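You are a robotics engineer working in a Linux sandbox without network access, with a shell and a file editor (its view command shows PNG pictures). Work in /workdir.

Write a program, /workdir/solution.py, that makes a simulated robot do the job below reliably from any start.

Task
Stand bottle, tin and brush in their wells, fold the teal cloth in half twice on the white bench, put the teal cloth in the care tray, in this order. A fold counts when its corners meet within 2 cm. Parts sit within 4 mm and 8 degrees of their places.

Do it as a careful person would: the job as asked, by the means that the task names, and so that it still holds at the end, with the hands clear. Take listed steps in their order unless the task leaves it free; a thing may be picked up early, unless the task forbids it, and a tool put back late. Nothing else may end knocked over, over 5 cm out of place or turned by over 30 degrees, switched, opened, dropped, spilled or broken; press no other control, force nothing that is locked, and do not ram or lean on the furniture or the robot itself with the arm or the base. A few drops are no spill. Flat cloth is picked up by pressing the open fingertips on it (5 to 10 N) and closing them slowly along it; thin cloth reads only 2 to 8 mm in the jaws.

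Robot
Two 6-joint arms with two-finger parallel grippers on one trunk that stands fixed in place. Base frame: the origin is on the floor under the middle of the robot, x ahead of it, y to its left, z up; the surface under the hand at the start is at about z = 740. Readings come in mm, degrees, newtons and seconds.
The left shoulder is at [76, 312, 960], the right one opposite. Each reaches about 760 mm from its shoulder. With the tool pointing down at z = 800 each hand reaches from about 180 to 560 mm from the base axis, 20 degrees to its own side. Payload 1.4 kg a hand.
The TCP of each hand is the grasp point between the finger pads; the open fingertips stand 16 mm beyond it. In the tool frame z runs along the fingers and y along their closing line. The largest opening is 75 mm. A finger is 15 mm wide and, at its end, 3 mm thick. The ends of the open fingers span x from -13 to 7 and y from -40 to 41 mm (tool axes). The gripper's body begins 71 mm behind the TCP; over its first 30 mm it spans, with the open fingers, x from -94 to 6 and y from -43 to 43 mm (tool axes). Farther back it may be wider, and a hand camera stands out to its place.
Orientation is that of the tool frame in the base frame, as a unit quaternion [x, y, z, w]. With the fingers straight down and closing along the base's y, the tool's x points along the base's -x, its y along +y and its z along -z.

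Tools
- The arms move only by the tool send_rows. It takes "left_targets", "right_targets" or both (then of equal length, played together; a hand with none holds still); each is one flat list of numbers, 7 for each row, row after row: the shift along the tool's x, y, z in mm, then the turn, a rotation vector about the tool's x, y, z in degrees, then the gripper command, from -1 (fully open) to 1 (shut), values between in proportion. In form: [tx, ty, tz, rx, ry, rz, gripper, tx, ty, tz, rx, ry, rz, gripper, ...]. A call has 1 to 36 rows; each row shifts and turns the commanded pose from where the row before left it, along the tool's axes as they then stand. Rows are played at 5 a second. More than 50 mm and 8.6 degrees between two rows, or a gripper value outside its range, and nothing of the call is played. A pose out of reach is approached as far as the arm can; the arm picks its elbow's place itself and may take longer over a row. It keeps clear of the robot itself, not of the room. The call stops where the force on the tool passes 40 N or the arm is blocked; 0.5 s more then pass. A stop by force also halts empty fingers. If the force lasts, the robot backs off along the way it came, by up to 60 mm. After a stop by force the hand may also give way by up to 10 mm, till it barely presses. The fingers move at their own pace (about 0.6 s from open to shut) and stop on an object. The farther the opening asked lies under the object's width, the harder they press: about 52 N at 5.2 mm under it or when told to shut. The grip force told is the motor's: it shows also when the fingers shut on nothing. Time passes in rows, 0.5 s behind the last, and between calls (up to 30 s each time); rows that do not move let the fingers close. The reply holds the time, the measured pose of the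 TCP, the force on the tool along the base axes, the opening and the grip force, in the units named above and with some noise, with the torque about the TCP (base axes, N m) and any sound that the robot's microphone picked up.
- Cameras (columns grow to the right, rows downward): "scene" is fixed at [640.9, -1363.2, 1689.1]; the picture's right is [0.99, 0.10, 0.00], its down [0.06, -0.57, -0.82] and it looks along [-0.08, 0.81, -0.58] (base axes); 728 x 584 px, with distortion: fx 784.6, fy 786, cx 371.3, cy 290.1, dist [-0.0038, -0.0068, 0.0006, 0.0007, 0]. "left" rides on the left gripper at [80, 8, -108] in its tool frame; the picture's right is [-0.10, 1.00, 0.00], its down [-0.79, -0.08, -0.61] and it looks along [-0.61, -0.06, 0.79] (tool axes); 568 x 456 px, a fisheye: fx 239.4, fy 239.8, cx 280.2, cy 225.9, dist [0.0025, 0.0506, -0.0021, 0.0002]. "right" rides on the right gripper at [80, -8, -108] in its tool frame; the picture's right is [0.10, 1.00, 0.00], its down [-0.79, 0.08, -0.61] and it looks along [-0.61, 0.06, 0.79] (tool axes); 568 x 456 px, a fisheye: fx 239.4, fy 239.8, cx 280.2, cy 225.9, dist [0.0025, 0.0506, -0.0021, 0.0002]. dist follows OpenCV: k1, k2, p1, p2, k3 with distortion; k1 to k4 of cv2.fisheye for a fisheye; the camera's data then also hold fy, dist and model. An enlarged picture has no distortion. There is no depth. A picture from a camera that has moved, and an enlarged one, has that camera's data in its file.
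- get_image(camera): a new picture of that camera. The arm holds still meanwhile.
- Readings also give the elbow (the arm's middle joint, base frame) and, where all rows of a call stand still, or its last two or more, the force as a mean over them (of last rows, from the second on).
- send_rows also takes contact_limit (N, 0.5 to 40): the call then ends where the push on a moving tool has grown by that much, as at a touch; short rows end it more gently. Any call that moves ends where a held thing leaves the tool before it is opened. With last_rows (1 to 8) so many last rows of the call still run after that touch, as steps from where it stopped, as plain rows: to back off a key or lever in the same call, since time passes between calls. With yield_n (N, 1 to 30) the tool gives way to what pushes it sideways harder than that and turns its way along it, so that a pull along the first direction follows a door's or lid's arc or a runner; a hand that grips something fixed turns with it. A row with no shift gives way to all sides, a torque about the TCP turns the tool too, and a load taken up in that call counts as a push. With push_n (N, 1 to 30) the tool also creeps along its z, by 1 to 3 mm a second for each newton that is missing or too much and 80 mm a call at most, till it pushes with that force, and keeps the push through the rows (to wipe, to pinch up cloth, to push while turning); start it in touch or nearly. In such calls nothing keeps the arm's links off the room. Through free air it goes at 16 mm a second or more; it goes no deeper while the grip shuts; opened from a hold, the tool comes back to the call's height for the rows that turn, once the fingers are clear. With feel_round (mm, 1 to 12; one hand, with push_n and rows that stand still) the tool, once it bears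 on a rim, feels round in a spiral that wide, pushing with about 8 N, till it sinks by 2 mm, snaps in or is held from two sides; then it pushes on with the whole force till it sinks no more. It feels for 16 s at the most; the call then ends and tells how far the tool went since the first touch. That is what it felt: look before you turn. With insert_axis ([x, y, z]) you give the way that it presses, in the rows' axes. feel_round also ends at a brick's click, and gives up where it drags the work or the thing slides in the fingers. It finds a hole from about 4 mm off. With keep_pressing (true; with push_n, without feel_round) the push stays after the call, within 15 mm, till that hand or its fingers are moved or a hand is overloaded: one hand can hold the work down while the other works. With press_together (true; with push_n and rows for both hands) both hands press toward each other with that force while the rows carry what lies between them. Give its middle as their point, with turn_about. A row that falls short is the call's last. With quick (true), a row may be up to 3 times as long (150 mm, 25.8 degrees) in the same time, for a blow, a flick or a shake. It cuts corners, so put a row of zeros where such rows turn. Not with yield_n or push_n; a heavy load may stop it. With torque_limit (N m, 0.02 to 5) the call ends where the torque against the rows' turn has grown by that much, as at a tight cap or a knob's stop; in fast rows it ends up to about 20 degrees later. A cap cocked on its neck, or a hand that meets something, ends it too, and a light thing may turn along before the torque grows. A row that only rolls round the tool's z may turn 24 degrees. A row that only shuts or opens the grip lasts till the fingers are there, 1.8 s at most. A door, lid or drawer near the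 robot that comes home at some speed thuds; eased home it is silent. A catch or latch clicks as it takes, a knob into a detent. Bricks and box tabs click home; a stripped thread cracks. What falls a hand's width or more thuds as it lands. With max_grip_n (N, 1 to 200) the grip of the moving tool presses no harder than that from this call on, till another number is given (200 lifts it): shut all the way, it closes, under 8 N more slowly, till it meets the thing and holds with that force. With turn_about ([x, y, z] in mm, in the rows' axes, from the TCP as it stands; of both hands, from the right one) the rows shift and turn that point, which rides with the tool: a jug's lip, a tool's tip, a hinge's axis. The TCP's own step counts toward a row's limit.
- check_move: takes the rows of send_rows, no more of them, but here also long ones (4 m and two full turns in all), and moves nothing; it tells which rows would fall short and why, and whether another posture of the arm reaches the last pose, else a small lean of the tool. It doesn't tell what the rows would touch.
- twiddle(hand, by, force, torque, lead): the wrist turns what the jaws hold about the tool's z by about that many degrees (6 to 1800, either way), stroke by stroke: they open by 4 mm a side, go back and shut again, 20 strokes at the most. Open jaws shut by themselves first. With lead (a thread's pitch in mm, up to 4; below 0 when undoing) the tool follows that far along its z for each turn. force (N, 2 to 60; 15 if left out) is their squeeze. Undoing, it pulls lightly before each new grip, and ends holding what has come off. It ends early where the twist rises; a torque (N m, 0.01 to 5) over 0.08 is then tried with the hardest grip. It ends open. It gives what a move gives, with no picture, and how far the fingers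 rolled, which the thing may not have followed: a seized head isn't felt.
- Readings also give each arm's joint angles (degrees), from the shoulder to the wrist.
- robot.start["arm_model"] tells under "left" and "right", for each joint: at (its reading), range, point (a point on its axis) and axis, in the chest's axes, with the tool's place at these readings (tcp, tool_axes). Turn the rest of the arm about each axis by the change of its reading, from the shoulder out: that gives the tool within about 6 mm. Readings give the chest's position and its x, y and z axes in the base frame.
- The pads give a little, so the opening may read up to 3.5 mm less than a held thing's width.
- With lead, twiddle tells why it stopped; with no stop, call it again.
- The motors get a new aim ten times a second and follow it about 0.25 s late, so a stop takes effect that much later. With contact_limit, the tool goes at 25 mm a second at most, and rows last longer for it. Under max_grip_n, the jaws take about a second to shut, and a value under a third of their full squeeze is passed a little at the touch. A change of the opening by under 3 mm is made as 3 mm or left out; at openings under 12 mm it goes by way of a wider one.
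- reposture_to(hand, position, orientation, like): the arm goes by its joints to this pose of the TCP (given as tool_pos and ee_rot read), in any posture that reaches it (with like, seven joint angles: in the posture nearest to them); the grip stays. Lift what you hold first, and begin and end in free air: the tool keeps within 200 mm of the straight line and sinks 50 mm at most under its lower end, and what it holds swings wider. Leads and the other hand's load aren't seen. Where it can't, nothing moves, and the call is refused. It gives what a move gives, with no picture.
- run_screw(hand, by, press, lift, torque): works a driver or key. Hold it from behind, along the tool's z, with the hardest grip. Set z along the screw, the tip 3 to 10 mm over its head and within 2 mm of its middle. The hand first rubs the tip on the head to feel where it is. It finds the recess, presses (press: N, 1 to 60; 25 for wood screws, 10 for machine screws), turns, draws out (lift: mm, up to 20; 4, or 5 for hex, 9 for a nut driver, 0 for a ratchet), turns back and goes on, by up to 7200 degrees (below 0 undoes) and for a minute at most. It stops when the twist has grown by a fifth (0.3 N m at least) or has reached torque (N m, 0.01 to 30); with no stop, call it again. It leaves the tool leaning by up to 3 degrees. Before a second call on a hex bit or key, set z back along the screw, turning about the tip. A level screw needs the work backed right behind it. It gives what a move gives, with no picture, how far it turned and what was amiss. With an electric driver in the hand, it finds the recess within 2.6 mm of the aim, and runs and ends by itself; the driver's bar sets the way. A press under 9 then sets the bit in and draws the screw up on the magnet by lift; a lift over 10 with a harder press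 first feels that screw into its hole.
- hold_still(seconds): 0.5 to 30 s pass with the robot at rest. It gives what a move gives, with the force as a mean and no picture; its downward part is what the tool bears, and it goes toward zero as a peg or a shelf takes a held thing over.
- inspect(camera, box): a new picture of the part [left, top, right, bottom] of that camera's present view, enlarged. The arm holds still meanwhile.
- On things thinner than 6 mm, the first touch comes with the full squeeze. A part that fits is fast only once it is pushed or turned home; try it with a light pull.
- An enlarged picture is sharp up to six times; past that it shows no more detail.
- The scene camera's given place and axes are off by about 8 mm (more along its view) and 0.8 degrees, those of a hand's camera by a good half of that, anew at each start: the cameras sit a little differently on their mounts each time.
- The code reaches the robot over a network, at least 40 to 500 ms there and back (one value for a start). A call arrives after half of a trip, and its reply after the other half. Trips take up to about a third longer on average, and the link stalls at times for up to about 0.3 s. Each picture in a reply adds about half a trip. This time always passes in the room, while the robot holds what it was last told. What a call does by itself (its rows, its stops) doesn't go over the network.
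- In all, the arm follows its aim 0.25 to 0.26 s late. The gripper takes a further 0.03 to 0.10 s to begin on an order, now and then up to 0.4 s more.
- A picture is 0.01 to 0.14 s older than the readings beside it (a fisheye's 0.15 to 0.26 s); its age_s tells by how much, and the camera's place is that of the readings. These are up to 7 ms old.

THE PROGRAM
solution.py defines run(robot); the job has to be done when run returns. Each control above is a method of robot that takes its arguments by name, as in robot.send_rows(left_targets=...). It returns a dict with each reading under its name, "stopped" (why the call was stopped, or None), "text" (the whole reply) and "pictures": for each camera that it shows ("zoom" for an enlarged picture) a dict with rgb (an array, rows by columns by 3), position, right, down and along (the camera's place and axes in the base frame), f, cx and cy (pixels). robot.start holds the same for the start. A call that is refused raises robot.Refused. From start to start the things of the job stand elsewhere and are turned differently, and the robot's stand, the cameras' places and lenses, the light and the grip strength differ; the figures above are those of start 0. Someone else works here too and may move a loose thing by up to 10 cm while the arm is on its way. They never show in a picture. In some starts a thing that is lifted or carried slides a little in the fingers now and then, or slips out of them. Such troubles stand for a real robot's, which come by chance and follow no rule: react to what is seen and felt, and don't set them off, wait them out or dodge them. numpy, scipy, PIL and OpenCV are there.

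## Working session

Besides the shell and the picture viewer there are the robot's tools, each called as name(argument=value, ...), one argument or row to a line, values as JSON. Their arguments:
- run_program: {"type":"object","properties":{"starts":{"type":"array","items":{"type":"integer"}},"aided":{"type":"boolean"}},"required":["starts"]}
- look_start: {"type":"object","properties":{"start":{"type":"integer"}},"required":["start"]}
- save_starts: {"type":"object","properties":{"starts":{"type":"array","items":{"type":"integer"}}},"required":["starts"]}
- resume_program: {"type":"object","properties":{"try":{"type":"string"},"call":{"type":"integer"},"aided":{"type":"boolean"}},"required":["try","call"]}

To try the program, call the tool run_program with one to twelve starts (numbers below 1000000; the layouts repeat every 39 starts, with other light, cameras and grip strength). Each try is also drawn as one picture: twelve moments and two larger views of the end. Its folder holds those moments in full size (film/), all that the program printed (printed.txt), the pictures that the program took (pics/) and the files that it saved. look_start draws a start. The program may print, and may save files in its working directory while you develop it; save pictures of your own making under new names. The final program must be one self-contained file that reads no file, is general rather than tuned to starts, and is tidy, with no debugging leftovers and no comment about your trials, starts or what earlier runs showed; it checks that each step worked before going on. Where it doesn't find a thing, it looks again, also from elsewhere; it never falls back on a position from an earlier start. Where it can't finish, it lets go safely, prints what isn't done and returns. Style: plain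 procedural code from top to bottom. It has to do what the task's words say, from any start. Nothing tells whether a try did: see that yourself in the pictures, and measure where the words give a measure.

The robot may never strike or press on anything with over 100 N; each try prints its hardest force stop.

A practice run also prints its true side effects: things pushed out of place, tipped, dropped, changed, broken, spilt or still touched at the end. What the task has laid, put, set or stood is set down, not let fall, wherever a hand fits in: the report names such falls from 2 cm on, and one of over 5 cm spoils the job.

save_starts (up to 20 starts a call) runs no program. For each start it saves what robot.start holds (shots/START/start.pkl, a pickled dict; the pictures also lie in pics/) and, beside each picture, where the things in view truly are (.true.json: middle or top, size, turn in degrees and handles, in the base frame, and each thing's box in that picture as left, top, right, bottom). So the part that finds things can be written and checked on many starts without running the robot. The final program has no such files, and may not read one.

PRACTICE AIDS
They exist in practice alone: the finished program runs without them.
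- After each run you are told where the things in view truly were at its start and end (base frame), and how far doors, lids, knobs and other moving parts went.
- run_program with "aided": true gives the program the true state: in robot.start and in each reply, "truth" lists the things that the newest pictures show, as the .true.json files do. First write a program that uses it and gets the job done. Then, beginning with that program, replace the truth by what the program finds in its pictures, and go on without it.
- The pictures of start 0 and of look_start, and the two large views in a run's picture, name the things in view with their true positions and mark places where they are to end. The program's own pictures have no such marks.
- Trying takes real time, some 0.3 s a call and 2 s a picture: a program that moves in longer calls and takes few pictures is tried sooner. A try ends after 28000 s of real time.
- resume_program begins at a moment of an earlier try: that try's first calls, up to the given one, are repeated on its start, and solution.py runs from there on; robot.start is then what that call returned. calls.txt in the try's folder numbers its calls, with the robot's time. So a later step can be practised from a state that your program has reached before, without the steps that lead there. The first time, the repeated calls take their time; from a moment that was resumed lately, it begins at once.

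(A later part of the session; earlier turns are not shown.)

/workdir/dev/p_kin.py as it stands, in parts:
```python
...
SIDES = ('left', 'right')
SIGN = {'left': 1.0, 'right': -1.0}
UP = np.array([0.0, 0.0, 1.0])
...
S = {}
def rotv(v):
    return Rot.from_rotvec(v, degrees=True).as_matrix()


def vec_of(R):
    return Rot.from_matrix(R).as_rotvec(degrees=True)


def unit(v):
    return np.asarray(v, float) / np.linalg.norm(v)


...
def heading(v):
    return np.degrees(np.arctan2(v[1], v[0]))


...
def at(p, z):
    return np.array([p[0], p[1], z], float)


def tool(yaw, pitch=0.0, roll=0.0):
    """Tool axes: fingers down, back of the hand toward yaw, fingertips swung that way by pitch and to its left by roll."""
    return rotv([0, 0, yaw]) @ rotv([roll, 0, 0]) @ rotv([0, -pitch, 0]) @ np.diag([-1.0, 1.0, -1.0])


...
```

```bash
cd /workdir; cat > dev/p_move0.py <<'E'


def keep(reply):
    if 'left_tool_pos' in reply:
        S['last'] = reply
    if 'truth' in reply:
        S['truth'] = reply['truth']
    return reply


def read(side):
    r = S['last']
    return np.array(r[side + '_tool_pos'], float), Rot.from_quat(r[side + '_ee_rot']).as_matrix()


def width(side):
    return S['last'][side + '_gripper_width']


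def force(side):
    return np.array(S['last'][side + '_contact_force'], float)


def grip_for(opening):
    return float(np.clip(1 - opening / 37.5, -1, 1))


def begin(robot):
    keep(robot.start)
    S['aim'] = {s: read(s) for s in SIDES}
    S['grip'] = {s: (grip_for(width(s)) if S['last'][s + '_grasp_force'] < 3 else 1.0) for s in SIDES}


def play(robot, paths, **options):
    """Plays lists of (place, axes, grip) for one hand or both; gives the reason of a stop, or None."""
    n = max(len(v) for v in paths.values())
    paths = {s: v + [v[-1]] * (n - len(v)) for s, v in paths.items()}
    for first in range(0, n, 36):
        args = {}
        for s, path in paths.items():
            p, R = S['aim'][s]
            rows = []
            for p1, R1, g in path[first:first + 36]:
                rows += [*(R.T @ (p1 - p)), *vec_of(R.T @ R1), g]
                p, R = p1, R1
            args[s + '_targets'] = [round(float(x), 4) for x in rows]
            S['aim'][s], S['grip'][s] = (p, R), g
        reply = keep(robot.send_rows(**args, **options))
        if S.get('verbose'):
            for s in paths:
                p, R = read(s)
                print(f"  t{reply['t']} {s[0]} p{p} d{np.round(p - S['aim'][s][0], 1)} dR{np.round(vec_of(R @ S['aim'][s][1].T), 1)} F{force(s)} w{width(s)} g{reply[s + '_grasp_force']}", options or '', reply['stopped'] or '')
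            extra = [l for l in reply['text'].split('\n') if not l.startswith(('left_', 'right_', 'chest', 't:', 'right joints', 'left joints'))]
            if extra: print('     ', extra)
        if reply['stopped'] or 'push_n' in options:
            for s in paths:
                S['aim'][s] = read(s)
        if reply['stopped']:
            return reply['stopped']
    return None


def rows_between(a, b, step, turn):
    return max(1, int(np.ceil(max(np.linalg.norm(b[0] - a[0]) / step, np.linalg.norm(vec_of(a[1].T @ b[1])) / turn))))


def line(a, b, n, g):
    v = vec_of(a[1].T @ b[1])
    return [(a[0] + (b[0] - a[0]) * k / n, a[1] @ rotv(v * k / n), g) for k in range(1, n + 1)]


def move(robot, goals, step=30.0, turn=7.0, **options):
    """Takes the hands on straight lines through their lists of poses, in step with each other."""
    goals = {s: (v if isinstance(v, list) else [v]) for s, v in goals.items()}
    here = {s: S['aim'][s] for s in goals}
    paths = {s: [] for s in goals}
    for k in range(max(len(v) for v in goals.values())):
        there = {s: v[min(k, len(v) - 1)] for s, v in goals.items()}
        n = max(rows_between(here[s], there[s], step, turn) for s in goals)
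        for s in goals:
            paths[s] += line(here[s], there[s], n, S['grip'][s])
        here = there
    return play(robot, paths, **options)


def set_grip(robot, sides, opening, rows=1, **options):
    g = grip_for(opening)
    return play(robot, {s: [(*S['aim'][s], S['grip'][s] + (g - S['grip'][s]) * k / rows) for k in range(1, rows + 1)] for s in sides}, **options)


def project(cam, pts):
    pts = np.asarray(pts, float)
    d = (pts - cam['position']) @ np.array([cam['right'], cam['down'], cam['along']]).T
    if cam.get('model') == 'fisheye':
        rho = np.maximum(np.hypot(d[..., 0], d[..., 1]), 1e-9)
        t = np.arctan2(rho, d[..., 2])
        k = cam['dist']
        xy = d[..., :2] * (t * (1 + t ** 2 * (k[0] + t ** 2 * (k[1] + t ** 2 * (k[2] + t ** 2 * k[3])))) / rho)[..., None]
    else:
        xy = d[..., :2] / np.maximum(d[..., 2:], 1e-3)
        if cam.get('dist') is not None:
            k1, k2, p1, p2, k3 = cam['dist']
            x, y = np.clip(xy[..., 0], -1.5, 1.5), np.clip(xy[..., 1], -1.5, 1.5)
            r2 = x * x + y * y
            g = 1 + r2 * (k1 + r2 * (k2 + r2 * k3))
            xy = np.stack([x * g + 2 * p1 * x * y + p2 * (r2 + 2 * x * x), y * g + p1 * (r2 + 2 * y * y) + 2 * p2 * x * y], -1)
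    return xy * [cam['f'], cam.get('fy', cam['f'])] + [cam['cx'], cam['cy']]


def truth(name, key='centre'):
    for t in S['truth']:
        if name in t['name'] and key in t:
            return t


def snap(robot, centre, half, name=None):
    cam = S.setdefault('scene', None) or robot.get_image(camera='scene')['pictures']['scene']
    S['scene'] = cam
    u, v = project(cam, centre)
    h = half * cam['f'] / np.linalg.norm(np.array(centre) - cam['position'])
    r = keep(robot.inspect(camera='scene', box=[int(max(0, u - h)), int(max(0, v - h * .8)), int(min(727, u + h)), int(min(583, v + h * .8))]))
    S.setdefault('snaps', []).append(r['pictures']['zoom']['rgb'])
    return r['pictures']['zoom']


def hand_snap(robot, side):
    r = keep(robot.get_image(camera=side))
    S.setdefault('snaps', []).append(r['pictures'][side]['rgb'])
    return r['pictures'][side]


def sheet(name='sheet.png', cols=3, w=500):
    ims = [cv2.resize(i[:, :, ::-1], (w, int(w * .8)), interpolation=cv2.INTER_AREA) for i in S.pop('snaps', [])]
    while len(ims) % cols: ims.append(ims[0] * 0)
    if ims: cv2.imwrite(name, np.vstack([np.hstack(ims[i:i + cols]) for i in range(0, len(ims), cols)]))


def cloth_truth(tag=''):
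    t = truth('cloth')
    print(tag, 'CLOTH', {k: v for k, v in t.items() if k not in ('name', 'box')} if t else None)
E
cat > dev/e1.py <<'E'


def pinch(robot, sides, opening, push=7, rows=10):
    for s in sides:
        p, R = S['aim'][s]
        move(robot, {s: (p - UP * 45, R)}, step=4, contact_limit=5)
    set_grip(robot, sides, opening, 3, push_n=push)
    set_grip(robot, sides, 0, rows, push_n=push)


def run(robot):
    import time; t0 = time.time()
    np.set_printoptions(suppress=True, precision=1)
    begin(robot); S['verbose'] = 1
    c = np.array(truth('cloth')['own_corners'])  # near-left, near-right, far-right, far-left
    ex, ey = unit(c[3] - c[0] + c[2] - c[1]), unit(c[0] - c[1] + c[3] - c[2])
    yaw = heading(ex)
    G = {'left': c[0] + ex * 14 - ey * 30, 'right': c[1] + ex * 14 + ey * 30}
    R = tool(yaw)
    S['grip'] = {s: grip_for(40) for s in SIDES}
    move(robot, {s: [(at(G[s], 880), R), (at(G[s], 785), R)] for s in SIDES})
    hand_snap(robot, 'left'); hand_snap(robot, 'right')
    pinch(robot, SIDES, 40)
    snap(robot, at(G['right'], 760), 90); hand_snap(robot, 'right')
    move(robot, {s: (at(G[s] + ex * 10, 810), R) for s in SIDES}, step=10)
    snap(robot, at(G['right'], 780), 90); hand_snap(robot, 'right'); cloth_truth()
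    print(time.time() - t0)
    move(robot, {s: [(at(G[s] + ex * 80, 880), R), (at(G[s] + ex * 160, 910), R)] for s in SIDES}, step=15)
    snap(robot, at(c.mean(0), 800), 280); cloth_truth()
    move(robot, {s: [(at(G[s] + ex * 240, 870), tool(yaw, 15)), (at(G[s] + ex * 300, 800), tool(yaw, 30)), (at(G[s] + ex * 314, 770), tool(yaw, 30))] for s in SIDES}, step=15)
    snap(robot, at(c.mean(0) + ex * 80, 760), 220); cloth_truth()
    hand_snap(robot, 'right')
    set_grip(robot, SIDES, 30, 3)
    hand_snap(robot, 'right')
    move(robot, {s: [(at(G[s] + ex * 314, 830), tool(yaw, 30)), (at(G[s] + ex * 100 + SIGN[s] * ey * 150, 930), tool(yaw, 0))] for s in SIDES}, step=25)
    snap(robot, at(c.mean(0) + ex * 80, 760), 220); cloth_truth()
    print(time.time() - t0)
    sheet()
E
cat dev/p_kin.py dev/p_move0.py dev/e1.py > solution.py
```

```text
(no output)
```

run_program(
  starts=[8],
  aided=true,
)

```text
start 8: the program ran to its end; ended at 31 s after 22 calls; force stops 0; side effects: none; picture: runs/004_start8/film.png
truly, at the start (base frame, mm): polish bottle middle [304.0, 398.0, 797.0], turned 72.0 degrees; wax tin middle [495.0, 343.0, 756.0], turned 25.0 degrees; upholstery brush middle [343.0, 289.0, 758.0], turned -155.0 degrees; teal cloth middle [438.0, 48.0, 741.0], its own corners [[240.0, 200.0, 741.0], [288.0, -140.0, 741.0], [627.0, -98.0, 741.0], [579.0, 242.0, 741.0]], 100% lying open; white bench top [545.0, 35.0, 740.0], turned -90.0 degrees; care tray top [361.0, -275.0, 744.0], turned -90.0 degrees; care tray middle [395.0, -275.0, 752.0], turned -90.0 degrees
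truly, at the end (base frame, mm): polish bottle middle [304.0, 398.0, 797.0], turned 72.0 degrees; wax tin middle [495.0, 343.0, 756.0], turned 25.0 degrees; upholstery brush middle [343.0, 289.0, 758.0], turned -155.0 degrees; teal cloth middle [521.0, 85.0, 745.0], its own corners [[572.0, 237.0, 747.0], [367.0, 53.0, 741.0], [613.0, -93.0, 741.0], [575.0, 249.0, 741.0]], 55% lying open; white bench top [545.0, 35.0, 740.0], turned -90.0 degrees; care tray top [361.0, -275.0, 744.0], turned -90.0 degrees; care tray middle [395.0, -275.0, 752.0], turned -90.0 degrees; notebook middle [765.0, -385.0, 746.0], turned -10.0 degrees
  1.1 -6.3] dR[ 0.2 -0.3  0.1] F[-0.4  0.2 -1.8] w40.0 g0.0 {'push_n': 7} 
  t11.0 l p[259.3 168.1 757.7] d[ 0.7 -3.6 -0.6] dR[-1.1  0.4 -0. ] F[-3.   1.2 11.1] w1.3 g60.2 {'push_n': 7} 
  t11.0 r p[ 298.4 -105.7  758. ] d[  0.8   0.4 -19.1] dR[0.2 0.  0.1] F[ 0.1 -0.4  8.1] w0.0 g46.0 {'push_n': 7} 
  t13.2 l p[266.3 173.8 798.2] d[ -1.7   0.6 -11.8] dR[0.6 0.1 0.2] F[-0.3 -1.3 -1.2] w1.3 g60.1  
  t13.2 r p[ 304.5 -108.3  793.8] d[ -3.1  -1.  -16.2] dR[-0.1  0.5 -0.2] F[-0.7  0.3 -1.5] w0.0 g45.8  
 CLOTH {'centre': [431.0, 56.0, 745.0], 'corners': [[276.0, -119.0, 741.0], [615.0, -94.0, 741.0], [570.0, 247.0, 741.0], [251.0, 175.0, 767.0]], 'top_z': 792.0, 'own_corners': [[251.0, 175.0, 767.0], [276.0, -119.0, 741.0], [615.0, -94.0, 741.0], [570.0, 247.0, 741.0]], 'lies_open': 0.98}
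41.5000433921814
  t16.6 l p[416.3 189.3 902. ] d[-0.6 -2.4 -8. ] dR[ 0.5 -0.5  0.2] F[-4.7  0.1 -0.5] w1.3 g59.4  
  t16.6 r p[455.5 -88.7 898.7] d[ -1.    0.2 -11.3] dR[ 0.1 -0.1 -0.2] F[-6.1 -3.  -2. ] w0.0 g46.4  
 CLOTH {'centre': [473.0, 74.0, 769.0], 'corners': [[429.0, -100.0, 744.0], [612.0, -94.0, 741.0], [572.0, 248.0, 741.0], [426.0, 224.0, 756.0]], 'top_z': 897.0, 'own_corners': [[402.0, 186.0, 868.0], [319.0, 9.0, 741.0], [612.0, -94.0, 741.0], [572.0, 248.0, 741.0]], 'lies_open': 0.65}
  t20.6 l p[567.1 211.2 764.8] d[-2.6  0.6 -5.2] dR[ 0.8 -0.1 -0.1] F[-10.    1.9   2.5] w1.3 g59.7  
  t20.6 r p[609.1 -70.5 760.4] d[-0.2 -0.5 -9.6] dR[ 0.1  0.2 -0.3] F[-8.3 -3.3  1.5] w0.0 g46.0  
 CLOTH {'centre': [518.0, 85.0, 746.0], 'corners': [[465.0, -93.0, 755.0], [613.0, -90.0, 741.0], [596.0, 237.0, 753.0], [454.0, 224.0, 746.0]], 'top_z': 775.0, 'own_corners': [[561.0, 206.0, 743.0], [364.0, 51.0, 741.0], [613.0, -90.0, 741.0], [571.0, 250.0, 741.0]], 'lies_open': 0.53}
  t27.0 l p[568.2 211.3 765.4] d[-1.5  0.7 -4.6] dR[ 1.  -0.4 -0. ] F[-0.4  0.1  0.8] w30.2 g0.1  
  t27.0 r p[610.7 -70.7 761. ] d[ 1.4 -0.7 -9. ] dR[ 0.1 -0.2 -0.2] F[-10.1  -3.9   2.4] w30.0 g0.0  
  t30.7 l p[335.5 333.4 923.3] d[-0.9  0.6 -6.7] dR[ 1.4 -0.5  0.2] F[ 3.7 -0.3 -0.2] w30.2 g0.1  
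  t30.7 r p[ 420.3 -247.3  916.2] d[  2.4  -2.5 -13.8] dR[-0.6  0.2 -0.4] F[6.7 0.9 0.6] w30.0 g0.0  
 CLOTH {'centre': [521.0, 85.0, 745.0], 'corners': [[466.0, -92.0, 756.0], [613.0, -93.0, 741.0], [620.0, 239.0, 743.0], [457.0, 224.0, 747.0]], 'top_z': 768.0, 'own_corners': [[572.0, 237.0, 747.0], [367.0, 53.0, 741.0], [613.0, -93.0, 741.0], [575.0, 249.0, 741.0]], 'lies_open': 0.55}
95.15428972244263
```

```bash
cd /workdir/runs/004_start8; ls; head -12 printed.txt | cut -c1-330
```

```text
calls.txt
film
film.png
pics
printed.txt
sheet.png
solution.py
  t2.6 l p[258.8 170.8 786.4] d[ 0.7 -1.2  1.4] dR[-0.3 -0.2 -0.2] F[1.5 0.1 2.7] w40.0 g0.1  
  t2.6 r p[ 297.3 -107.1  786.2] d[-0.4  1.5  1.2] dR[-0.1 -0.  -0.2] F[-1.8 -0.3  1.2] w40.0 g0.1  
  t5.3 l p[258.2 172.1 758.9] d[ 0.1  0.1 18.9] dR[-0.3 -0.   0. ] F[ 0.5 -1.   1. ] w40.0 g0.1 {'contact_limit': 5} stopped in row 9 (left hand): the force on the tool changed by as much as was asked; the commanded pose now lies on the row's line, as far along as the tool got
      ["stopped in row 9 (left hand): the force on the tool changed by as much as was asked; the commanded pose now lies on the row's line, as far along as the tool got"]
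  t6.4 r p[ 297.8 -107.2  783.4] d[ 0.1  1.4 43.4] dR[-0.2  0.1 -0.2] F[ 1.7  2.5 -1.4] w40.0 g0.1 {'contact_limit': 5} stopped in row 3 (right hand): the force on the tool changed by as much as was asked; the commanded pose now lies on the row's line, as far along as the tool got
      ["stopped in row 3 (right hand): the force on the tool changed by as much as was asked; the commanded pose now lies on the row's line, as far along as the tool got"]
  t7.6 l p[258.6 171.7 758.3] d[ 0.4 -0.4 -0.6] dR[ 0.  -0.1  0. ] F[-1.9  1.6  7.9] w40.0 g0.0 {'push_n': 7} 
  t7.6 r p[ 297.6 -106.1  777.1] d[-0.2  1.1 -6.3] dR[ 0.2 -0.3  0.1] F[-0.4  0.2 -1.8] w40.0 g0.0 {'push_n': 7} 
  t11.0 l p[259.3 168.1 757.7] d[ 0.7 -3.6 -0.6] dR[-1.1  0.4 -0. ] F[-3.   1.2 11.1] w1.3 g60.2 {'push_n': 7} 
  t11.0 r p[ 298.4 -105.7  758. ] d[  0.8   0.4 -19.1] dR[0.2 0.  0.1] F[ 0.1 -0.4  8.1] w0.0 g46.0 {'push_n': 7} 
  t13.2 l p[266.3 173.8 798.2] d[ -1.7   0.6 -11.8] dR[0.6 0.1 0.2] F[-0.3 -1.3 -1.2] w1.3 g60.1  
  t13.2 r p[ 304.5 -108.3  793.8] d[ -3.1  -1.  -16.2] dR[-0.1  0.5 -0.2] F[-0.7  0.3 -1.5] w0.0 g45.8  
```

View /workdir/runs/004_start8/sheet.png

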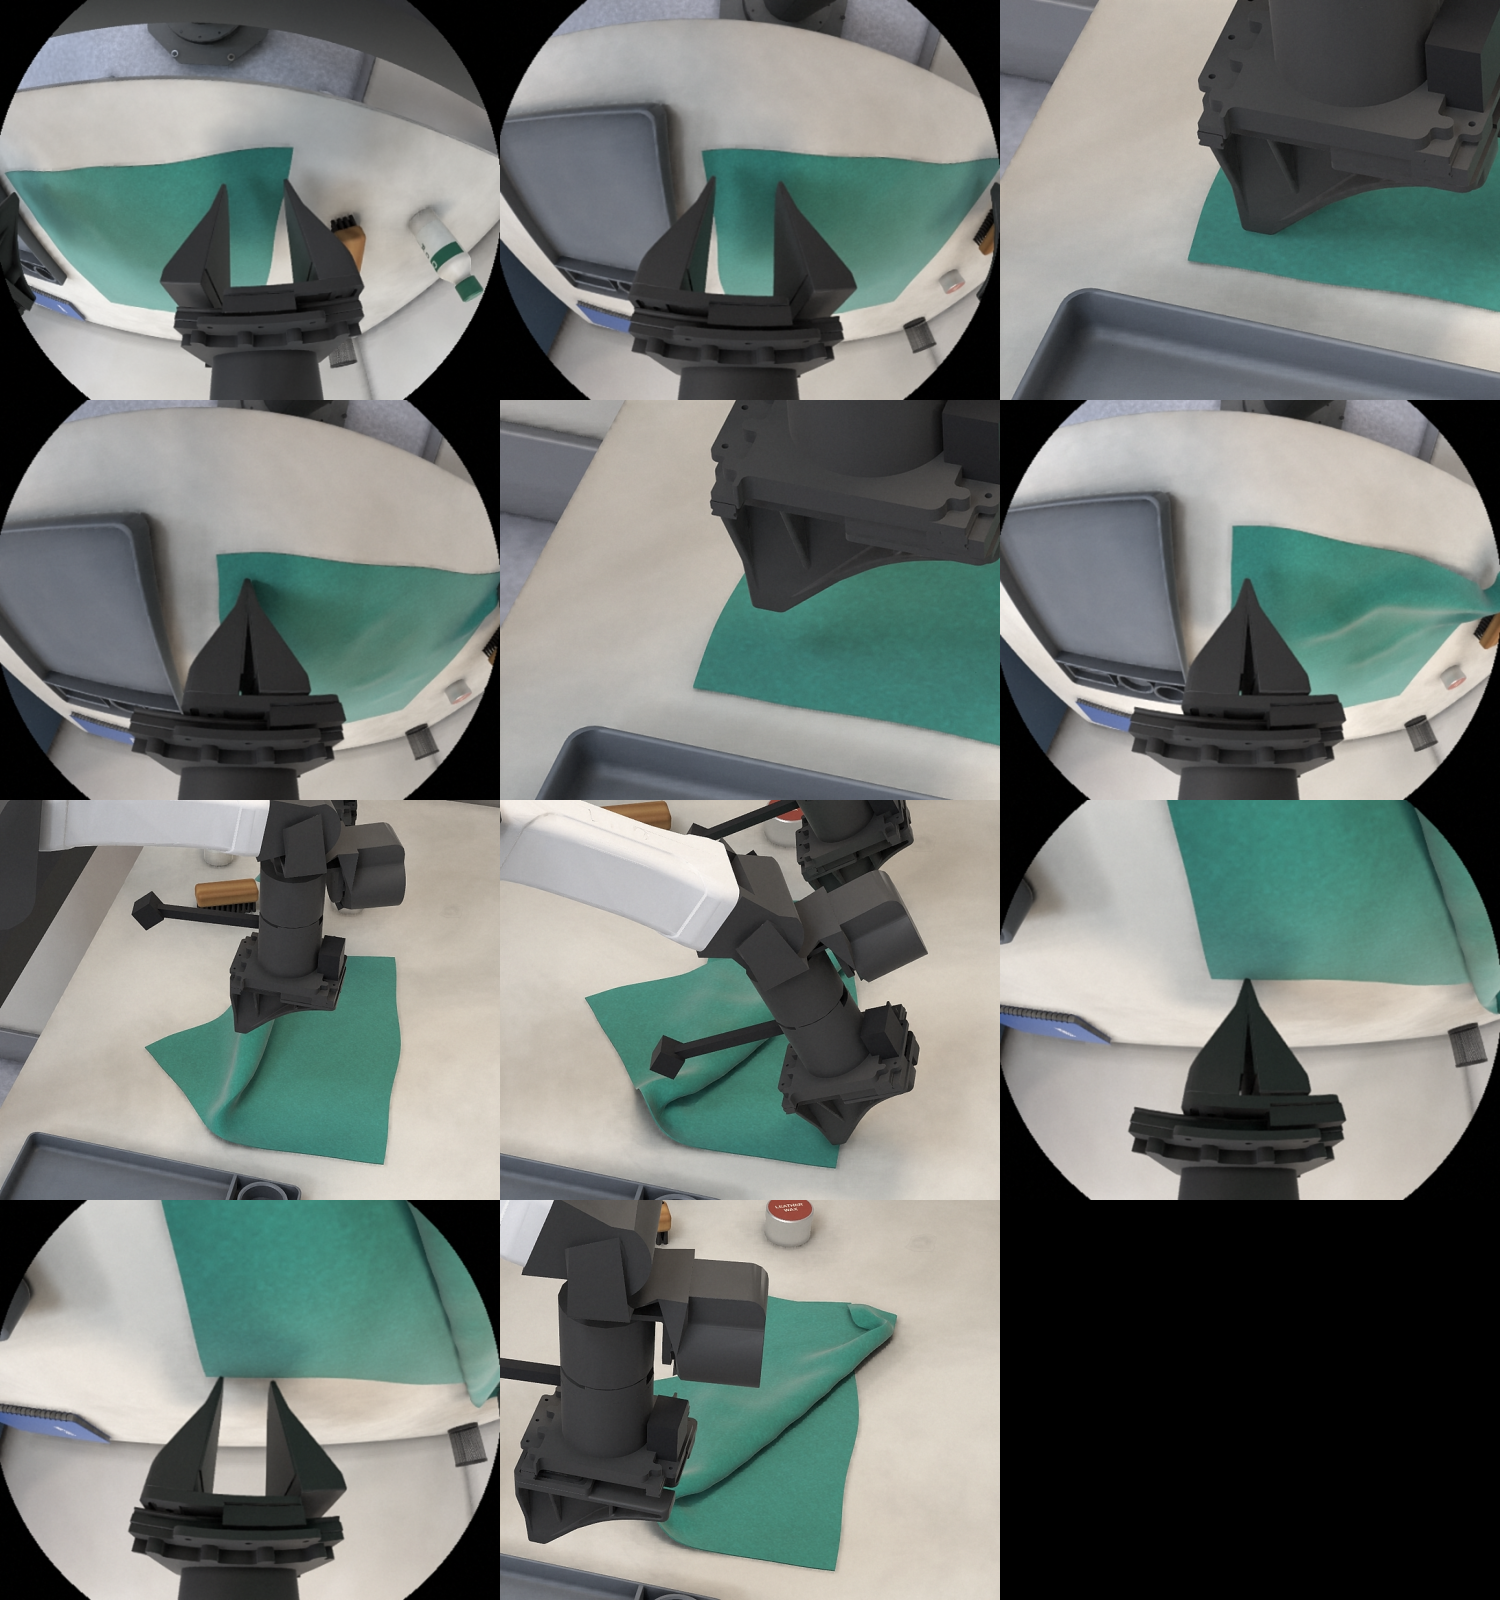

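```bash
cd /workdir; cat >> dev/p_move0.py <<'E'


def resync(sides):
    for s in sides:
        S['aim'][s] = read(s)


def tip_snap(robot, side):
    r = keep(robot.inspect(camera=side, box=[184, 130, 384, 290]))
    S.setdefault('snaps', []).append(r['pictures']['zoom']['rgb'])


def pinch(robot, sides, push=7, rows=8):
    play(robot, {s: [(*S['aim'][s], S['grip'][s])] * 7 for s in sides}, push_n=push)
    set_grip(robot, sides, 0, rows, push_n=push)


def corners(tag=''):
    t = truth('cloth')
    c = np.array(t['own_corners'])
    print(tag, 'CLOTH', c.astype(int).tolist(), 'top', t['top_z'], 'open', t['lies_open'], 'd03 %.0f d12 %.0f d01 %.0f d23 %.0f' % tuple(np.linalg.norm(c[i] - c[j]) for i, j in ((0, 3), (1, 2), (0, 1), (2, 3))))
    return c
E
cat > dev/e2.py <<'E'


def run(robot):
    import time; t0 = time.time()
    np.set_printoptions(suppress=True, precision=1)
    begin(robot); S['verbose'] = 1
    c = corners()  # near-left, near-right, far-right, far-left
    ex, ey = unit(c[3] - c[0] + c[2] - c[1]), unit(c[0] - c[1] + c[3] - c[2])
    yaw = heading(ex)
    G = {'left': c[0] + ex * 5 - ey * 15, 'right': c[1] + ex * 10 + ey * 10}
    Y = {'left': yaw - 90, 'right': yaw + 135}
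    S['grip'] = {s: grip_for(40) for s in SIDES}
    move(robot, {s: [(at(G[s], 880), tool(Y[s])), (at(G[s], 768), tool(Y[s]))] for s in SIDES})
    tip_snap(robot, 'left'); tip_snap(robot, 'right')
    pinch(robot, SIDES)
    tip_snap(robot, 'left'); tip_snap(robot, 'right')
    move(robot, {s: (at(G[s] + ex * 15, 820), tool(Y[s])) for s in SIDES}, step=10); resync(SIDES)
    tip_snap(robot, 'left'); tip_snap(robot, 'right'); corners()
    Y['right'] = yaw + 90
    move(robot, {s: [(at(G[s] + ex * 80, 880), tool(Y[s])), (at(G[s] + ex * 160, 910), tool(Y[s]))] for s in SIDES}, step=15)
    snap(robot, at(c.mean(0), 800), 280); corners()
    T = lambda s, a: rotv(-ey * a) @ tool(Y[s])
    move(robot, {s: [(at(G[s] + ex * 240, 870), T(s, 15)), (at(G[s] + ex * 300, 810), T(s, 30)), (at(G[s] + ex * 325, 770), T(s, 30))] for s in SIDES}, step=15)
    tip_snap(robot, 'left'); tip_snap(robot, 'right'); corners()
    set_grip(robot, SIDES, 30, 3)
    tip_snap(robot, 'left'); tip_snap(robot, 'right'); corners()
    move(robot, {s: [(at(G[s] + ex * 325, 830), T(s, 30)), (at(G[s] + ex * 0 + SIGN[s] * ey * 150, 950), tool(yaw, 0))] for s in SIDES}, step=25)
    snap(robot, at(c.mean(0) + ex * 80, 760), 200); corners()
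    print(time.time() - t0)
    sheet(cols=4, w=420)
E
cat dev/p_kin.py dev/p_move0.py dev/e2.py > solution.py
```

```text
(no output)
```

run_program(
  starts=[8],
  aided=true,
)

```text
start 8: the program ran to its end; ended at 27 s after 21 calls; force stops 0; side effects: none; picture: runs/005_start8/film.png
truly, at the start (base frame, mm): polish bottle middle [304.0, 398.0, 797.0], turned 72.0 degrees; wax tin middle [495.0, 343.0, 756.0], turned 25.0 degrees; upholstery brush middle [343.0, 289.0, 758.0], turned -155.0 degrees; teal cloth middle [438.0, 48.0, 741.0], its own corners [[240.0, 200.0, 741.0], [288.0, -140.0, 741.0], [627.0, -98.0, 741.0], [579.0, 242.0, 741.0]], 100% lying open; white bench top [545.0, 35.0, 740.0], turned -90.0 degrees; care tray top [361.0, -275.0, 744.0], turned -90.0 degrees; care tray middle [395.0, -275.0, 752.0], turned -90.0 degrees
truly, at the end (base frame, mm): polish bottle middle [304.0, 398.0, 797.0], turned 72.0 degrees; wax tin middle [495.0, 343.0, 756.0], turned 25.0 degrees; upholstery brush middle [343.0, 289.0, 758.0], turned -155.0 degrees; teal cloth middle [526.0, 58.0, 743.0], its own corners [[618.0, 227.0, 750.0], [630.0, -94.0, 747.0], [620.0, -94.0, 741.0], [559.0, 244.0, 741.0]], 53% lying open; white bench top [545.0, 35.0, 740.0], turned -90.0 degrees; care tray top [361.0, -275.0, 744.0], turned -90.0 degrees; care tray middle [395.0, -275.0, 752.0], turned -90.0 degrees
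[ 296.9 -128.3  769.2] d[0.4 0.6 1.2] dR[ 0.2 -0.2 -0.1] F[-0.8  1.1  1.7] w40.0 g0.1  
  t7.8 l p[248.1 186.2 756.3] d[  1.    0.4 -11.7] dR[ 0.1 -0.1  0.1] F[-1.8 -0.3 11.5] w39.9 g0.0 {'push_n': 7} 
  t7.8 r p[ 297.7 -127.6  756.4] d[  1.2   1.3 -11.6] dR[ 0.3 -0.2 -0.1] F[-2.3 -2.3  8.3] w39.9 g0.1 {'push_n': 7} 
  t10.0 l p[250.2 188.4 758.3] d[2.1 2.2 2. ] dR[ 1.  -0.6  0.1] F[-0.7  0.  -0.4] w13.4 g0.1 {'push_n': 7} stopped in row 5 (left hand): the held thing left the tool; the commanded pose is now the measured one
  t10.0 r p[ 307.4 -119.3  758.1] d[9.7 8.3 1.7] dR[ 1.2 -2.1  0.3] F[ 0.7  0.4 -1.2] w13.4 g0.0 {'push_n': 7} stopped in row 5 (left hand): the held thing left the tool; the commanded pose is now the measured one
      ['stopped in row 5 (left hand): the held thing left the tool; the commanded pose is now the measured one']
  t12.3 l p[263.  186.2 816.1] d[ 1.1 -1.4 -3.9] dR[-0.4 -0.6  0.2] F[-1.3  0.6 -1. ] w1.7 g59.9  
  t12.3 r p[ 311.8 -127.6  815.9] d[ 0.4 -0.6 -4.1] dR[ 0.1  0.3 -0.1] F[ 0.   0.7 -0.8] w1.3 g60.1  
 CLOTH [[260, 196, 795], [305, -132, 808], [620, -94, 741], [560, 244, 741]] top 810.0 open 0.98 d03 309 d12 324 d01 331 d23 343
  t15.8 l p[405.2 206.2 910.6] d[-0.6  0.8  0.6] dR[-0.2 -0.2  0.1] F[-3.5  0.5 -0.8] w1.7 g60.4  
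  t15.8 r p[ 453.2 -107.8  912.4] d[-2.1  1.4  2.4] dR[0.3 0.  0.5] F[-9.5 -5.4 -3. ] w1.1 g59.6  
 CLOTH [[400, 216, 891], [446, -106, 904], [620, -94, 741], [560, 244, 741]] top 907.0 open 0.57 d03 221 d12 239 d01 326 d23 343
  t19.9 l p[566.3 222.8 769.7] d[-3.3 -2.9 -0.3] dR[-0.3  0.7 -0.1] F[-4.3  1.3  0.9] w1.7 g59.9  
  t19.9 r p[614.4 -88.  772.2] d[-4.7  0.9  2.2] dR[ 0.   0.5 -0.1] F[-5.9 -3.3  1.3] w1.1 g59.8  
 CLOTH [[571, 233, 750], [610, -87, 762], [620, -94, 741], [559, 244, 741]] top 764.0 open 0.5 d03 19 d12 24 d01 323 d23 343
  t21.9 l p[568.4 223.4 770.6] d[-1.2 -2.3  0.6] dR[-0.3  0.4 -0.3] F[-1.1 -0.3  0.9] w30.4 g0.0  
  t21.9 r p[616.6 -87.8 773.8] d[-2.5  1.1  3.8] dR[-0.  -0.1 -0.1] F[-2.4 -1.7  0.4] w30.1 g0.0  
 CLOTH [[576, 226, 769], [630, -94, 747], [620, -94, 741], [559, 244, 741]] top 771.0 open 0.51 d03 37 d12 12 d01 325 d23 343
  t26.8 l p[227.8 337.7 952.2] d[1.7 3.4 2.2] dR[ 0.1  0.1 -0.3] F[ 2.8  0.9 -1.2] w30.4 g0.1  
  t26.8 r p[ 318.7 -278.3  949.3] d[ 1.2 -0.9 -0.7] dR[-0.3 -0.1  0.4] F[1.4 0.6 0.3] w30.1 g0.1  
 CLOTH [[618, 227, 750], [630, -94, 747], [620, -94, 741], [559, 244, 741]] top 760.0 open 0.53 d03 62 d12 12 d01 321 d23 343
66.04145169258118
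```

```bash
cd /workdir/runs/; d=$(ls -d */ | tail -1); cp $d/sheet.png ../dev/last.png; head -12 $d/printed.txt | cut -c1-200
```

```text
 CLOTH [[240, 200, 741], [288, -140, 741], [627, -98, 741], [579, 242, 741]] top 742.0 open 1.0 d03 342 d12 342 d01 343 d23 343
  t5.6 l p[248.1 186.  769.7] d[1.  0.2 1.7] dR[ 0.  -0.2  0.2] F[-3.2  1.7  2.9] w40.0 g0.1  
  t5.6 r p[ 296.9 -128.3  769.2] d[0.4 0.6 1.2] dR[ 0.2 -0.2 -0.1] F[-0.8  1.1  1.7] w40.0 g0.1  
  t7.8 l p[248.1 186.2 756.3] d[  1.    0.4 -11.7] dR[ 0.1 -0.1  0.1] F[-1.8 -0.3 11.5] w39.9 g0.0 {'push_n': 7} 
  t7.8 r p[ 297.7 -127.6  756.4] d[  1.2   1.3 -11.6] dR[ 0.3 -0.2 -0.1] F[-2.3 -2.3  8.3] w39.9 g0.1 {'push_n': 7} 
  t10.0 l p[250.2 188.4 758.3] d[2.1 2.2 2. ] dR[ 1.  -0.6  0.1] F[-0.7  0.  -0.4] w13.4 g0.1 {'push_n': 7} stopped in row 5 (left hand): the held thing left the tool; the commanded pose is now the me
  t10.0 r p[ 307.4 -119.3  758.1] d[9.7 8.3 1.7] dR[ 1.2 -2.1  0.3] F[ 0.7  0.4 -1.2] w13.4 g0.0 {'push_n': 7} stopped in row 5 (left hand): the held thing left the tool; the commanded pose is now the
      ['stopped in row 5 (left hand): the held thing left the tool; the commanded pose is now the measured one']
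  t12.3 l p[263.  186.2 816.1] d[ 1.1 -1.4 -3.9] dR[-0.4 -0.6  0.2] F[-1.3  0.6 -1. ] w1.7 g59.9  
  t12.3 r p[ 311.8 -127.6  815.9] d[ 0.4 -0.6 -4.1] dR[ 0.1  0.3 -0.1] F[ 0.   0.7 -0.8] w1.3 g60.1  
 CLOTH [[260, 196, 795], [305, -132, 808], [620, -94, 741], [560, 244, 741]] top 810.0 open 0.98 d03 309 d12 324 d01 331 d23 343
  t15.8 l p[405.2 206.2 910.6] d[-0.6  0.8  0.6] dR[-0.2 -0.2  0.1] F[-3.5  0.5 -0.8] w1.7 g60.4  
```

View /workdir/dev/last.png

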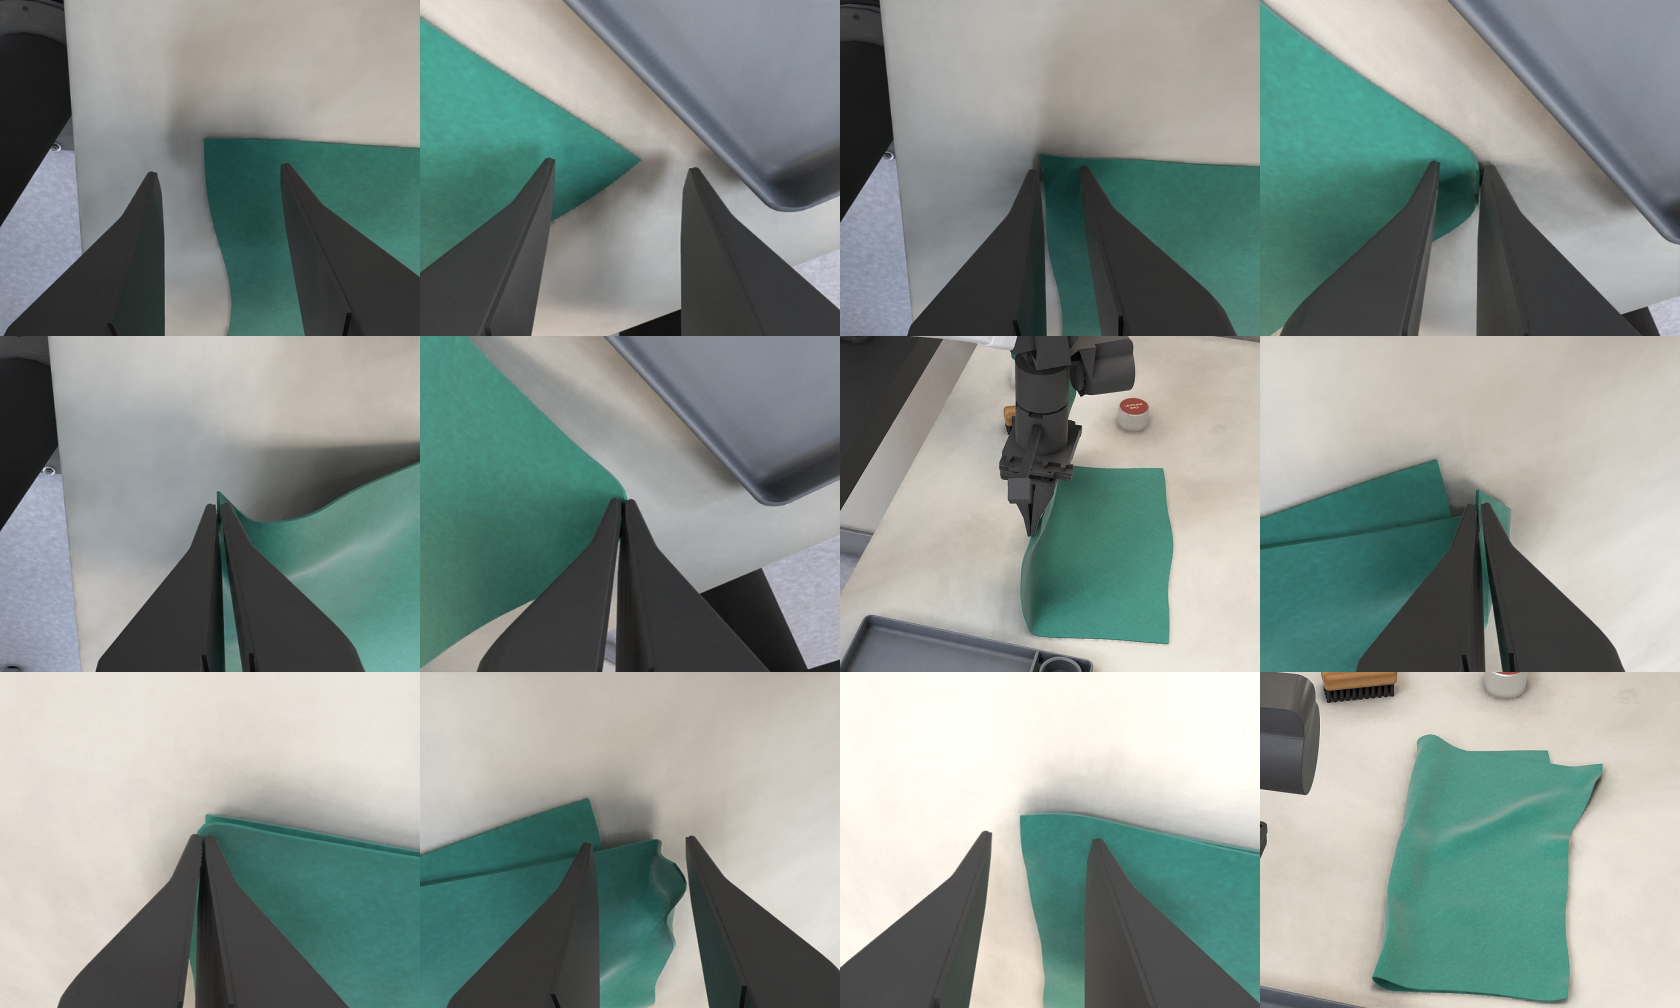

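```bash
cd /workdir; cat > dev/last.sh <<'E'
#!/bin/bash
cd /workdir/runs; d=$(ls -d */ | tail -1); [ -f $d/sheet.png ] && cp $d/sheet.png ../dev/last.png; echo $d; tail -1 $d/calls.txt
[ -n "$1" ] && grep -E "$1" $d/printed.txt | cut -c1-220
exit 0
E
chmod +x dev/last.sh
python3 - <<'E'
s=open('dev/p_move0.py').read()
s=s.replace("""    set_grip(robot, sides, 0, rows, push_n=push)
""","""    for _ in range(3):
        if not set_grip(robot, sides, 0, rows, push_n=push):
            break
        for s in sides:
            S['grip'][s] = grip_for(width(s))
        rows = 3
""")
s=s.replace("""            if extra: print('     ', extra)\n""","")
open('dev/p_move0.py','w').write(s)
E
cat > dev/e3.py <<'E'


def run(robot):
    import time; t0 = time.time()
    np.set_printoptions(suppress=True, precision=1)
    begin(robot); S['verbose'] = 1
    c = corners()  # near-left, near-right, far-right, far-left
    ex, ey = unit(c[3] - c[0] + c[2] - c[1]), unit(c[0] - c[1] + c[3] - c[2])
    yaw = heading(ex)
    G = {'left': c[0] + ex * 8 - ey * 8, 'right': c[1] + ex * 8 + ey * 8}
    Y = {'left': yaw + 45, 'right': yaw - 45}
    S['grip'] = {s: grip_for(36) for s in SIDES}
    move(robot, {s: [(at(G[s], 880), tool(Y[s])), (at(G[s], 768), tool(Y[s]))] for s in SIDES})
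    tip_snap(robot, 'left'); tip_snap(robot, 'right')
    pinch(robot, SIDES)
    move(robot, {s: (at(G[s] + ex * 15, 820), tool(Y[s])) for s in SIDES}, step=10); resync(SIDES)
    tip_snap(robot, 'left'); tip_snap(robot, 'right'); corners()
    G = {'left': c[0] - ey * 3, 'right': c[1] + ey * 3}
    Y = {'left': yaw + 60, 'right': yaw - 60}
    move(robot, {s: [(at(G[s] + ex * 10, 880), tool(Y[s])), (at(G[s] + ex * 10, 940), tool(Y[s]))] for s in SIDES}, step=15)
    snap(robot, at(c.mean(0), 800), 280); c = corners()
    F = {'left': c[3], 'right': c[2]}
    T = lambda s, a: rotv(-ey * a) @ tool(Y[s])
    move(robot, {s: [(at(F[s] - ex * 170, 915), T(s, 0)), (at(F[s] - ex * 80, 880), T(s, 10)), (at(F[s] - ex * 20, 810), T(s, 15)), (at(F[s] - ex * 5, 770), T(s, 15))] for s in SIDES}, step=15)
    tip_snap(robot, 'left'); tip_snap(robot, 'right'); corners()
    set_grip(robot, SIDES, 30, 3)
    tip_snap(robot, 'left'); tip_snap(robot, 'right'); corners()
    move(robot, {s: [(at(F[s] - ex * 5, 830), T(s, 15)), (np.array([300, SIGN[s] * 350, 950]), tool(0, 0))] for s in SIDES}, step=25)
    snap(robot, at(c.mean(0) + ex * 80, 760), 200); corners()
    print(time.time() - t0)
    sheet(cols=5, w=340)
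E
cat dev/p_kin.py dev/p_move0.py dev/e3.py > solution.py
```

```text
(no output)
```

run_program(
  starts=[8],
  aided=true,
)

```text
start 8: the program ran to its end; ended at 32 s after 20 calls; force stops 0; side effects: none; picture: runs/006_start8/film.png
truly, at the start (base frame, mm): polish bottle middle [304.0, 398.0, 797.0], turned 72.0 degrees; wax tin middle [495.0, 343.0, 756.0], turned 25.0 degrees; upholstery brush middle [343.0, 289.0, 758.0], turned -155.0 degrees; teal cloth middle [438.0, 48.0, 741.0], its own corners [[240.0, 200.0, 741.0], [288.0, -140.0, 741.0], [627.0, -98.0, 741.0], [579.0, 242.0, 741.0]], 100% lying open; white bench top [545.0, 35.0, 740.0], turned -90.0 degrees; care tray top [361.0, -275.0, 744.0], turned -90.0 degrees; care tray middle [395.0, -275.0, 752.0], turned -90.0 degrees
truly, at the end (base frame, mm): polish bottle middle [304.0, 398.0, 797.0], turned 72.0 degrees; wax tin middle [495.0, 343.0, 756.0], turned 25.0 degrees; upholstery brush middle [343.0, 289.0, 758.0], turned -155.0 degrees; teal cloth middle [425.0, 21.0, 743.0], its own corners [[441.0, 198.0, 758.0], [501.0, -122.0, 744.0], [507.0, -136.0, 741.0], [442.0, 202.0, 741.0]], 49% lying open; white bench top [545.0, 35.0, 740.0], turned -90.0 degrees; care tray top [361.0, -275.0, 744.0], turned -90.0 degrees; care tray middle [395.0, -275.0, 752.0], turned -90.0 degrees
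 -0.1  -0.8 -10.2] dR[-0.2 -0.1  0. ] F[-1.8  2.   9.7] w35.8 g0.1 {'push_n': 7} 
  t5.2 r p[ 298.6 -129.6  757.8] d[  3.8   1.5 -10.2] dR[ 0.6 -0.3  0. ] F[ 0.2 -0.2  5.6] w36.0 g0.2 {'push_n': 7} 
  t13.4 l p[259.5 182.3 759.3] d[ 10.5 -10.    1.5] dR[-2.9 -1.7 -0.2] F[0.9 1.1 0.2] w4.2 g0.1 {'push_n': 7} stopped in row 7 (left hand): the held thing left the tool; the commanded pose is now the measured one
  t13.4 r p[ 306.5 -118.2  758.4] d[ 7.9 11.4  0.6] dR[ 3.2 -1.3  0.1] F[ 1.2  0.  -0.7] w4.8 g0.0 {'push_n': 7} stopped in row 7 (left hand): the held thing left the tool; the commanded pose is now the measured one
  t15.4 l p[260.4 182.5 757.7] d[ 0.9  0.2 -1.6] dR[-0.1 -0.2 -0.2] F[-3.   0.5 10.3] w1.5 g60.6 {'push_n': 7} 
  t15.4 r p[ 307.7 -118.   756.5] d[ 1.2  0.2 -1.9] dR[-0.4 -0.1  0.4] F[-2.8 -1.6  8.9] w1.8 g60.1 {'push_n': 7} 
  t17.4 l p[265.4 190.7 812.3] d[ 1.5 -4.2 -7.7] dR[-0.7 -0.5  0.1] F[ 1.  -1.9 -3.3] w1.5 g60.4  
  t17.4 r p[ 307.5 -125.9  808.5] d[ -2.2   3.4 -11.5] dR[1.  0.1 0. ] F[ 1.9  3.2 -1.7] w1.7 g60.2  
 CLOTH [[273, 195, 810], [308, -121, 792], [616, -96, 741], [559, 243, 741]] top 810.0 open 0.97 d03 298 d12 313 d01 318 d23 344
  t20.0 l p[254.5 191.2 941.6] d[ 4.2 -7.1  1.6] dR[-1.3 -0.6 -0.3] F[ 1.1 -0.7 -1. ] w1.5 g59.6  
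  t20.0 r p[ 296.8 -127.5  940.5] d[-0.7  8.3  0.5] dR[1.  0.3 0.6] F[-0.7  1.9 -3.4] w1.7 g59.9  
 CLOTH [[260, 197, 939], [299, -122, 925], [497, -133, 741], [460, 209, 741]] top 939.0 open 0.66 d03 282 d12 271 d01 322 d23 344
  t25.1 l p[454.6 200.  774.1] d[-0.4 -8.4  4.1] dR[-1.3 -0.2 -1.4] F[-6.5 -2.2  2.3] w1.5 g60.0  
  t25.1 r p[ 487.2 -123.3  775.6] d[-4.8 10.3  5.6] dR[1.4 0.7 1.4] F[-3.4  1.4  0.9] w1.7 g59.8  
 CLOTH [[460, 204, 775], [491, -117, 761], [507, -135, 741], [442, 202, 741]] top 775.0 open 0.47 d03 39 d12 31 d01 323 d23 343
  t27.3 l p[452.7 210.9 770.7] d[-2.3  2.5  0.7] dR[ 0.6  0.4 -0.2] F[-1.3  0.1  0.5] w30.2 g0.0  
  t27.3 r p[ 492.6 -136.9  774.2] d[ 0.6 -3.3  4.2] dR[-0.8 -0.1 -0.1] F[1.3 1.2 0.4] w30.4 g0.1  
 CLOTH [[441, 198, 758], [501, -122, 744], [507, -136, 741], [442, 202, 741]] top 761.0 open 0.49 d03 17 d12 16 d01 326 d23 344
  t31.4 l p[298.3 349.6 952.3] d[-1.7 -0.4  2.3] dR[1.1 0.8 0.2] F[5.8 0.5 1.1] w30.2 g0.0  
  t31.4 r p[ 302.5 -349.5  955.5] d[2.5 0.5 5.5] dR[-1.3  0.  -0.5] F[4.  0.8 1. ] w30.4 g0.1  
 CLOTH [[441, 198, 758], [501, -122, 744], [507, -136, 741], [442, 202, 741]] top 761.0 open 0.49 d03 17 d12 16 d01 326 d23 344
99.18348813056946
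```

```bash
cd /workdir; dev/last.sh 'push'
```

```text
006_start8/
20 31.5 s inspect
  t5.2 l p[249.  192.3 757.8] d[ -0.1  -0.8 -10.2] dR[-0.2 -0.1  0. ] F[-1.8  2.   9.7] w35.8 g0.1 {'push_n': 7} 
  t5.2 r p[ 298.6 -129.6  757.8] d[  3.8   1.5 -10.2] dR[ 0.6 -0.3  0. ] F[ 0.2 -0.2  5.6] w36.0 g0.2 {'push_n': 7} 
  t13.4 l p[259.5 182.3 759.3] d[ 10.5 -10.    1.5] dR[-2.9 -1.7 -0.2] F[0.9 1.1 0.2] w4.2 g0.1 {'push_n': 7} stopped in row 7 (left hand): the held thing left the tool; the commanded pose is now the measured one
  t13.4 r p[ 306.5 -118.2  758.4] d[ 7.9 11.4  0.6] dR[ 3.2 -1.3  0.1] F[ 1.2  0.  -0.7] w4.8 g0.0 {'push_n': 7} stopped in row 7 (left hand): the held thing left the tool; the commanded pose is now the measured one
  t15.4 l p[260.4 182.5 757.7] d[ 0.9  0.2 -1.6] dR[-0.1 -0.2 -0.2] F[-3.   0.5 10.3] w1.5 g60.6 {'push_n': 7} 
  t15.4 r p[ 307.7 -118.   756.5] d[ 1.2  0.2 -1.9] dR[-0.4 -0.1  0.4] F[-2.8 -1.6  8.9] w1.8 g60.1 {'push_n': 7} 
```

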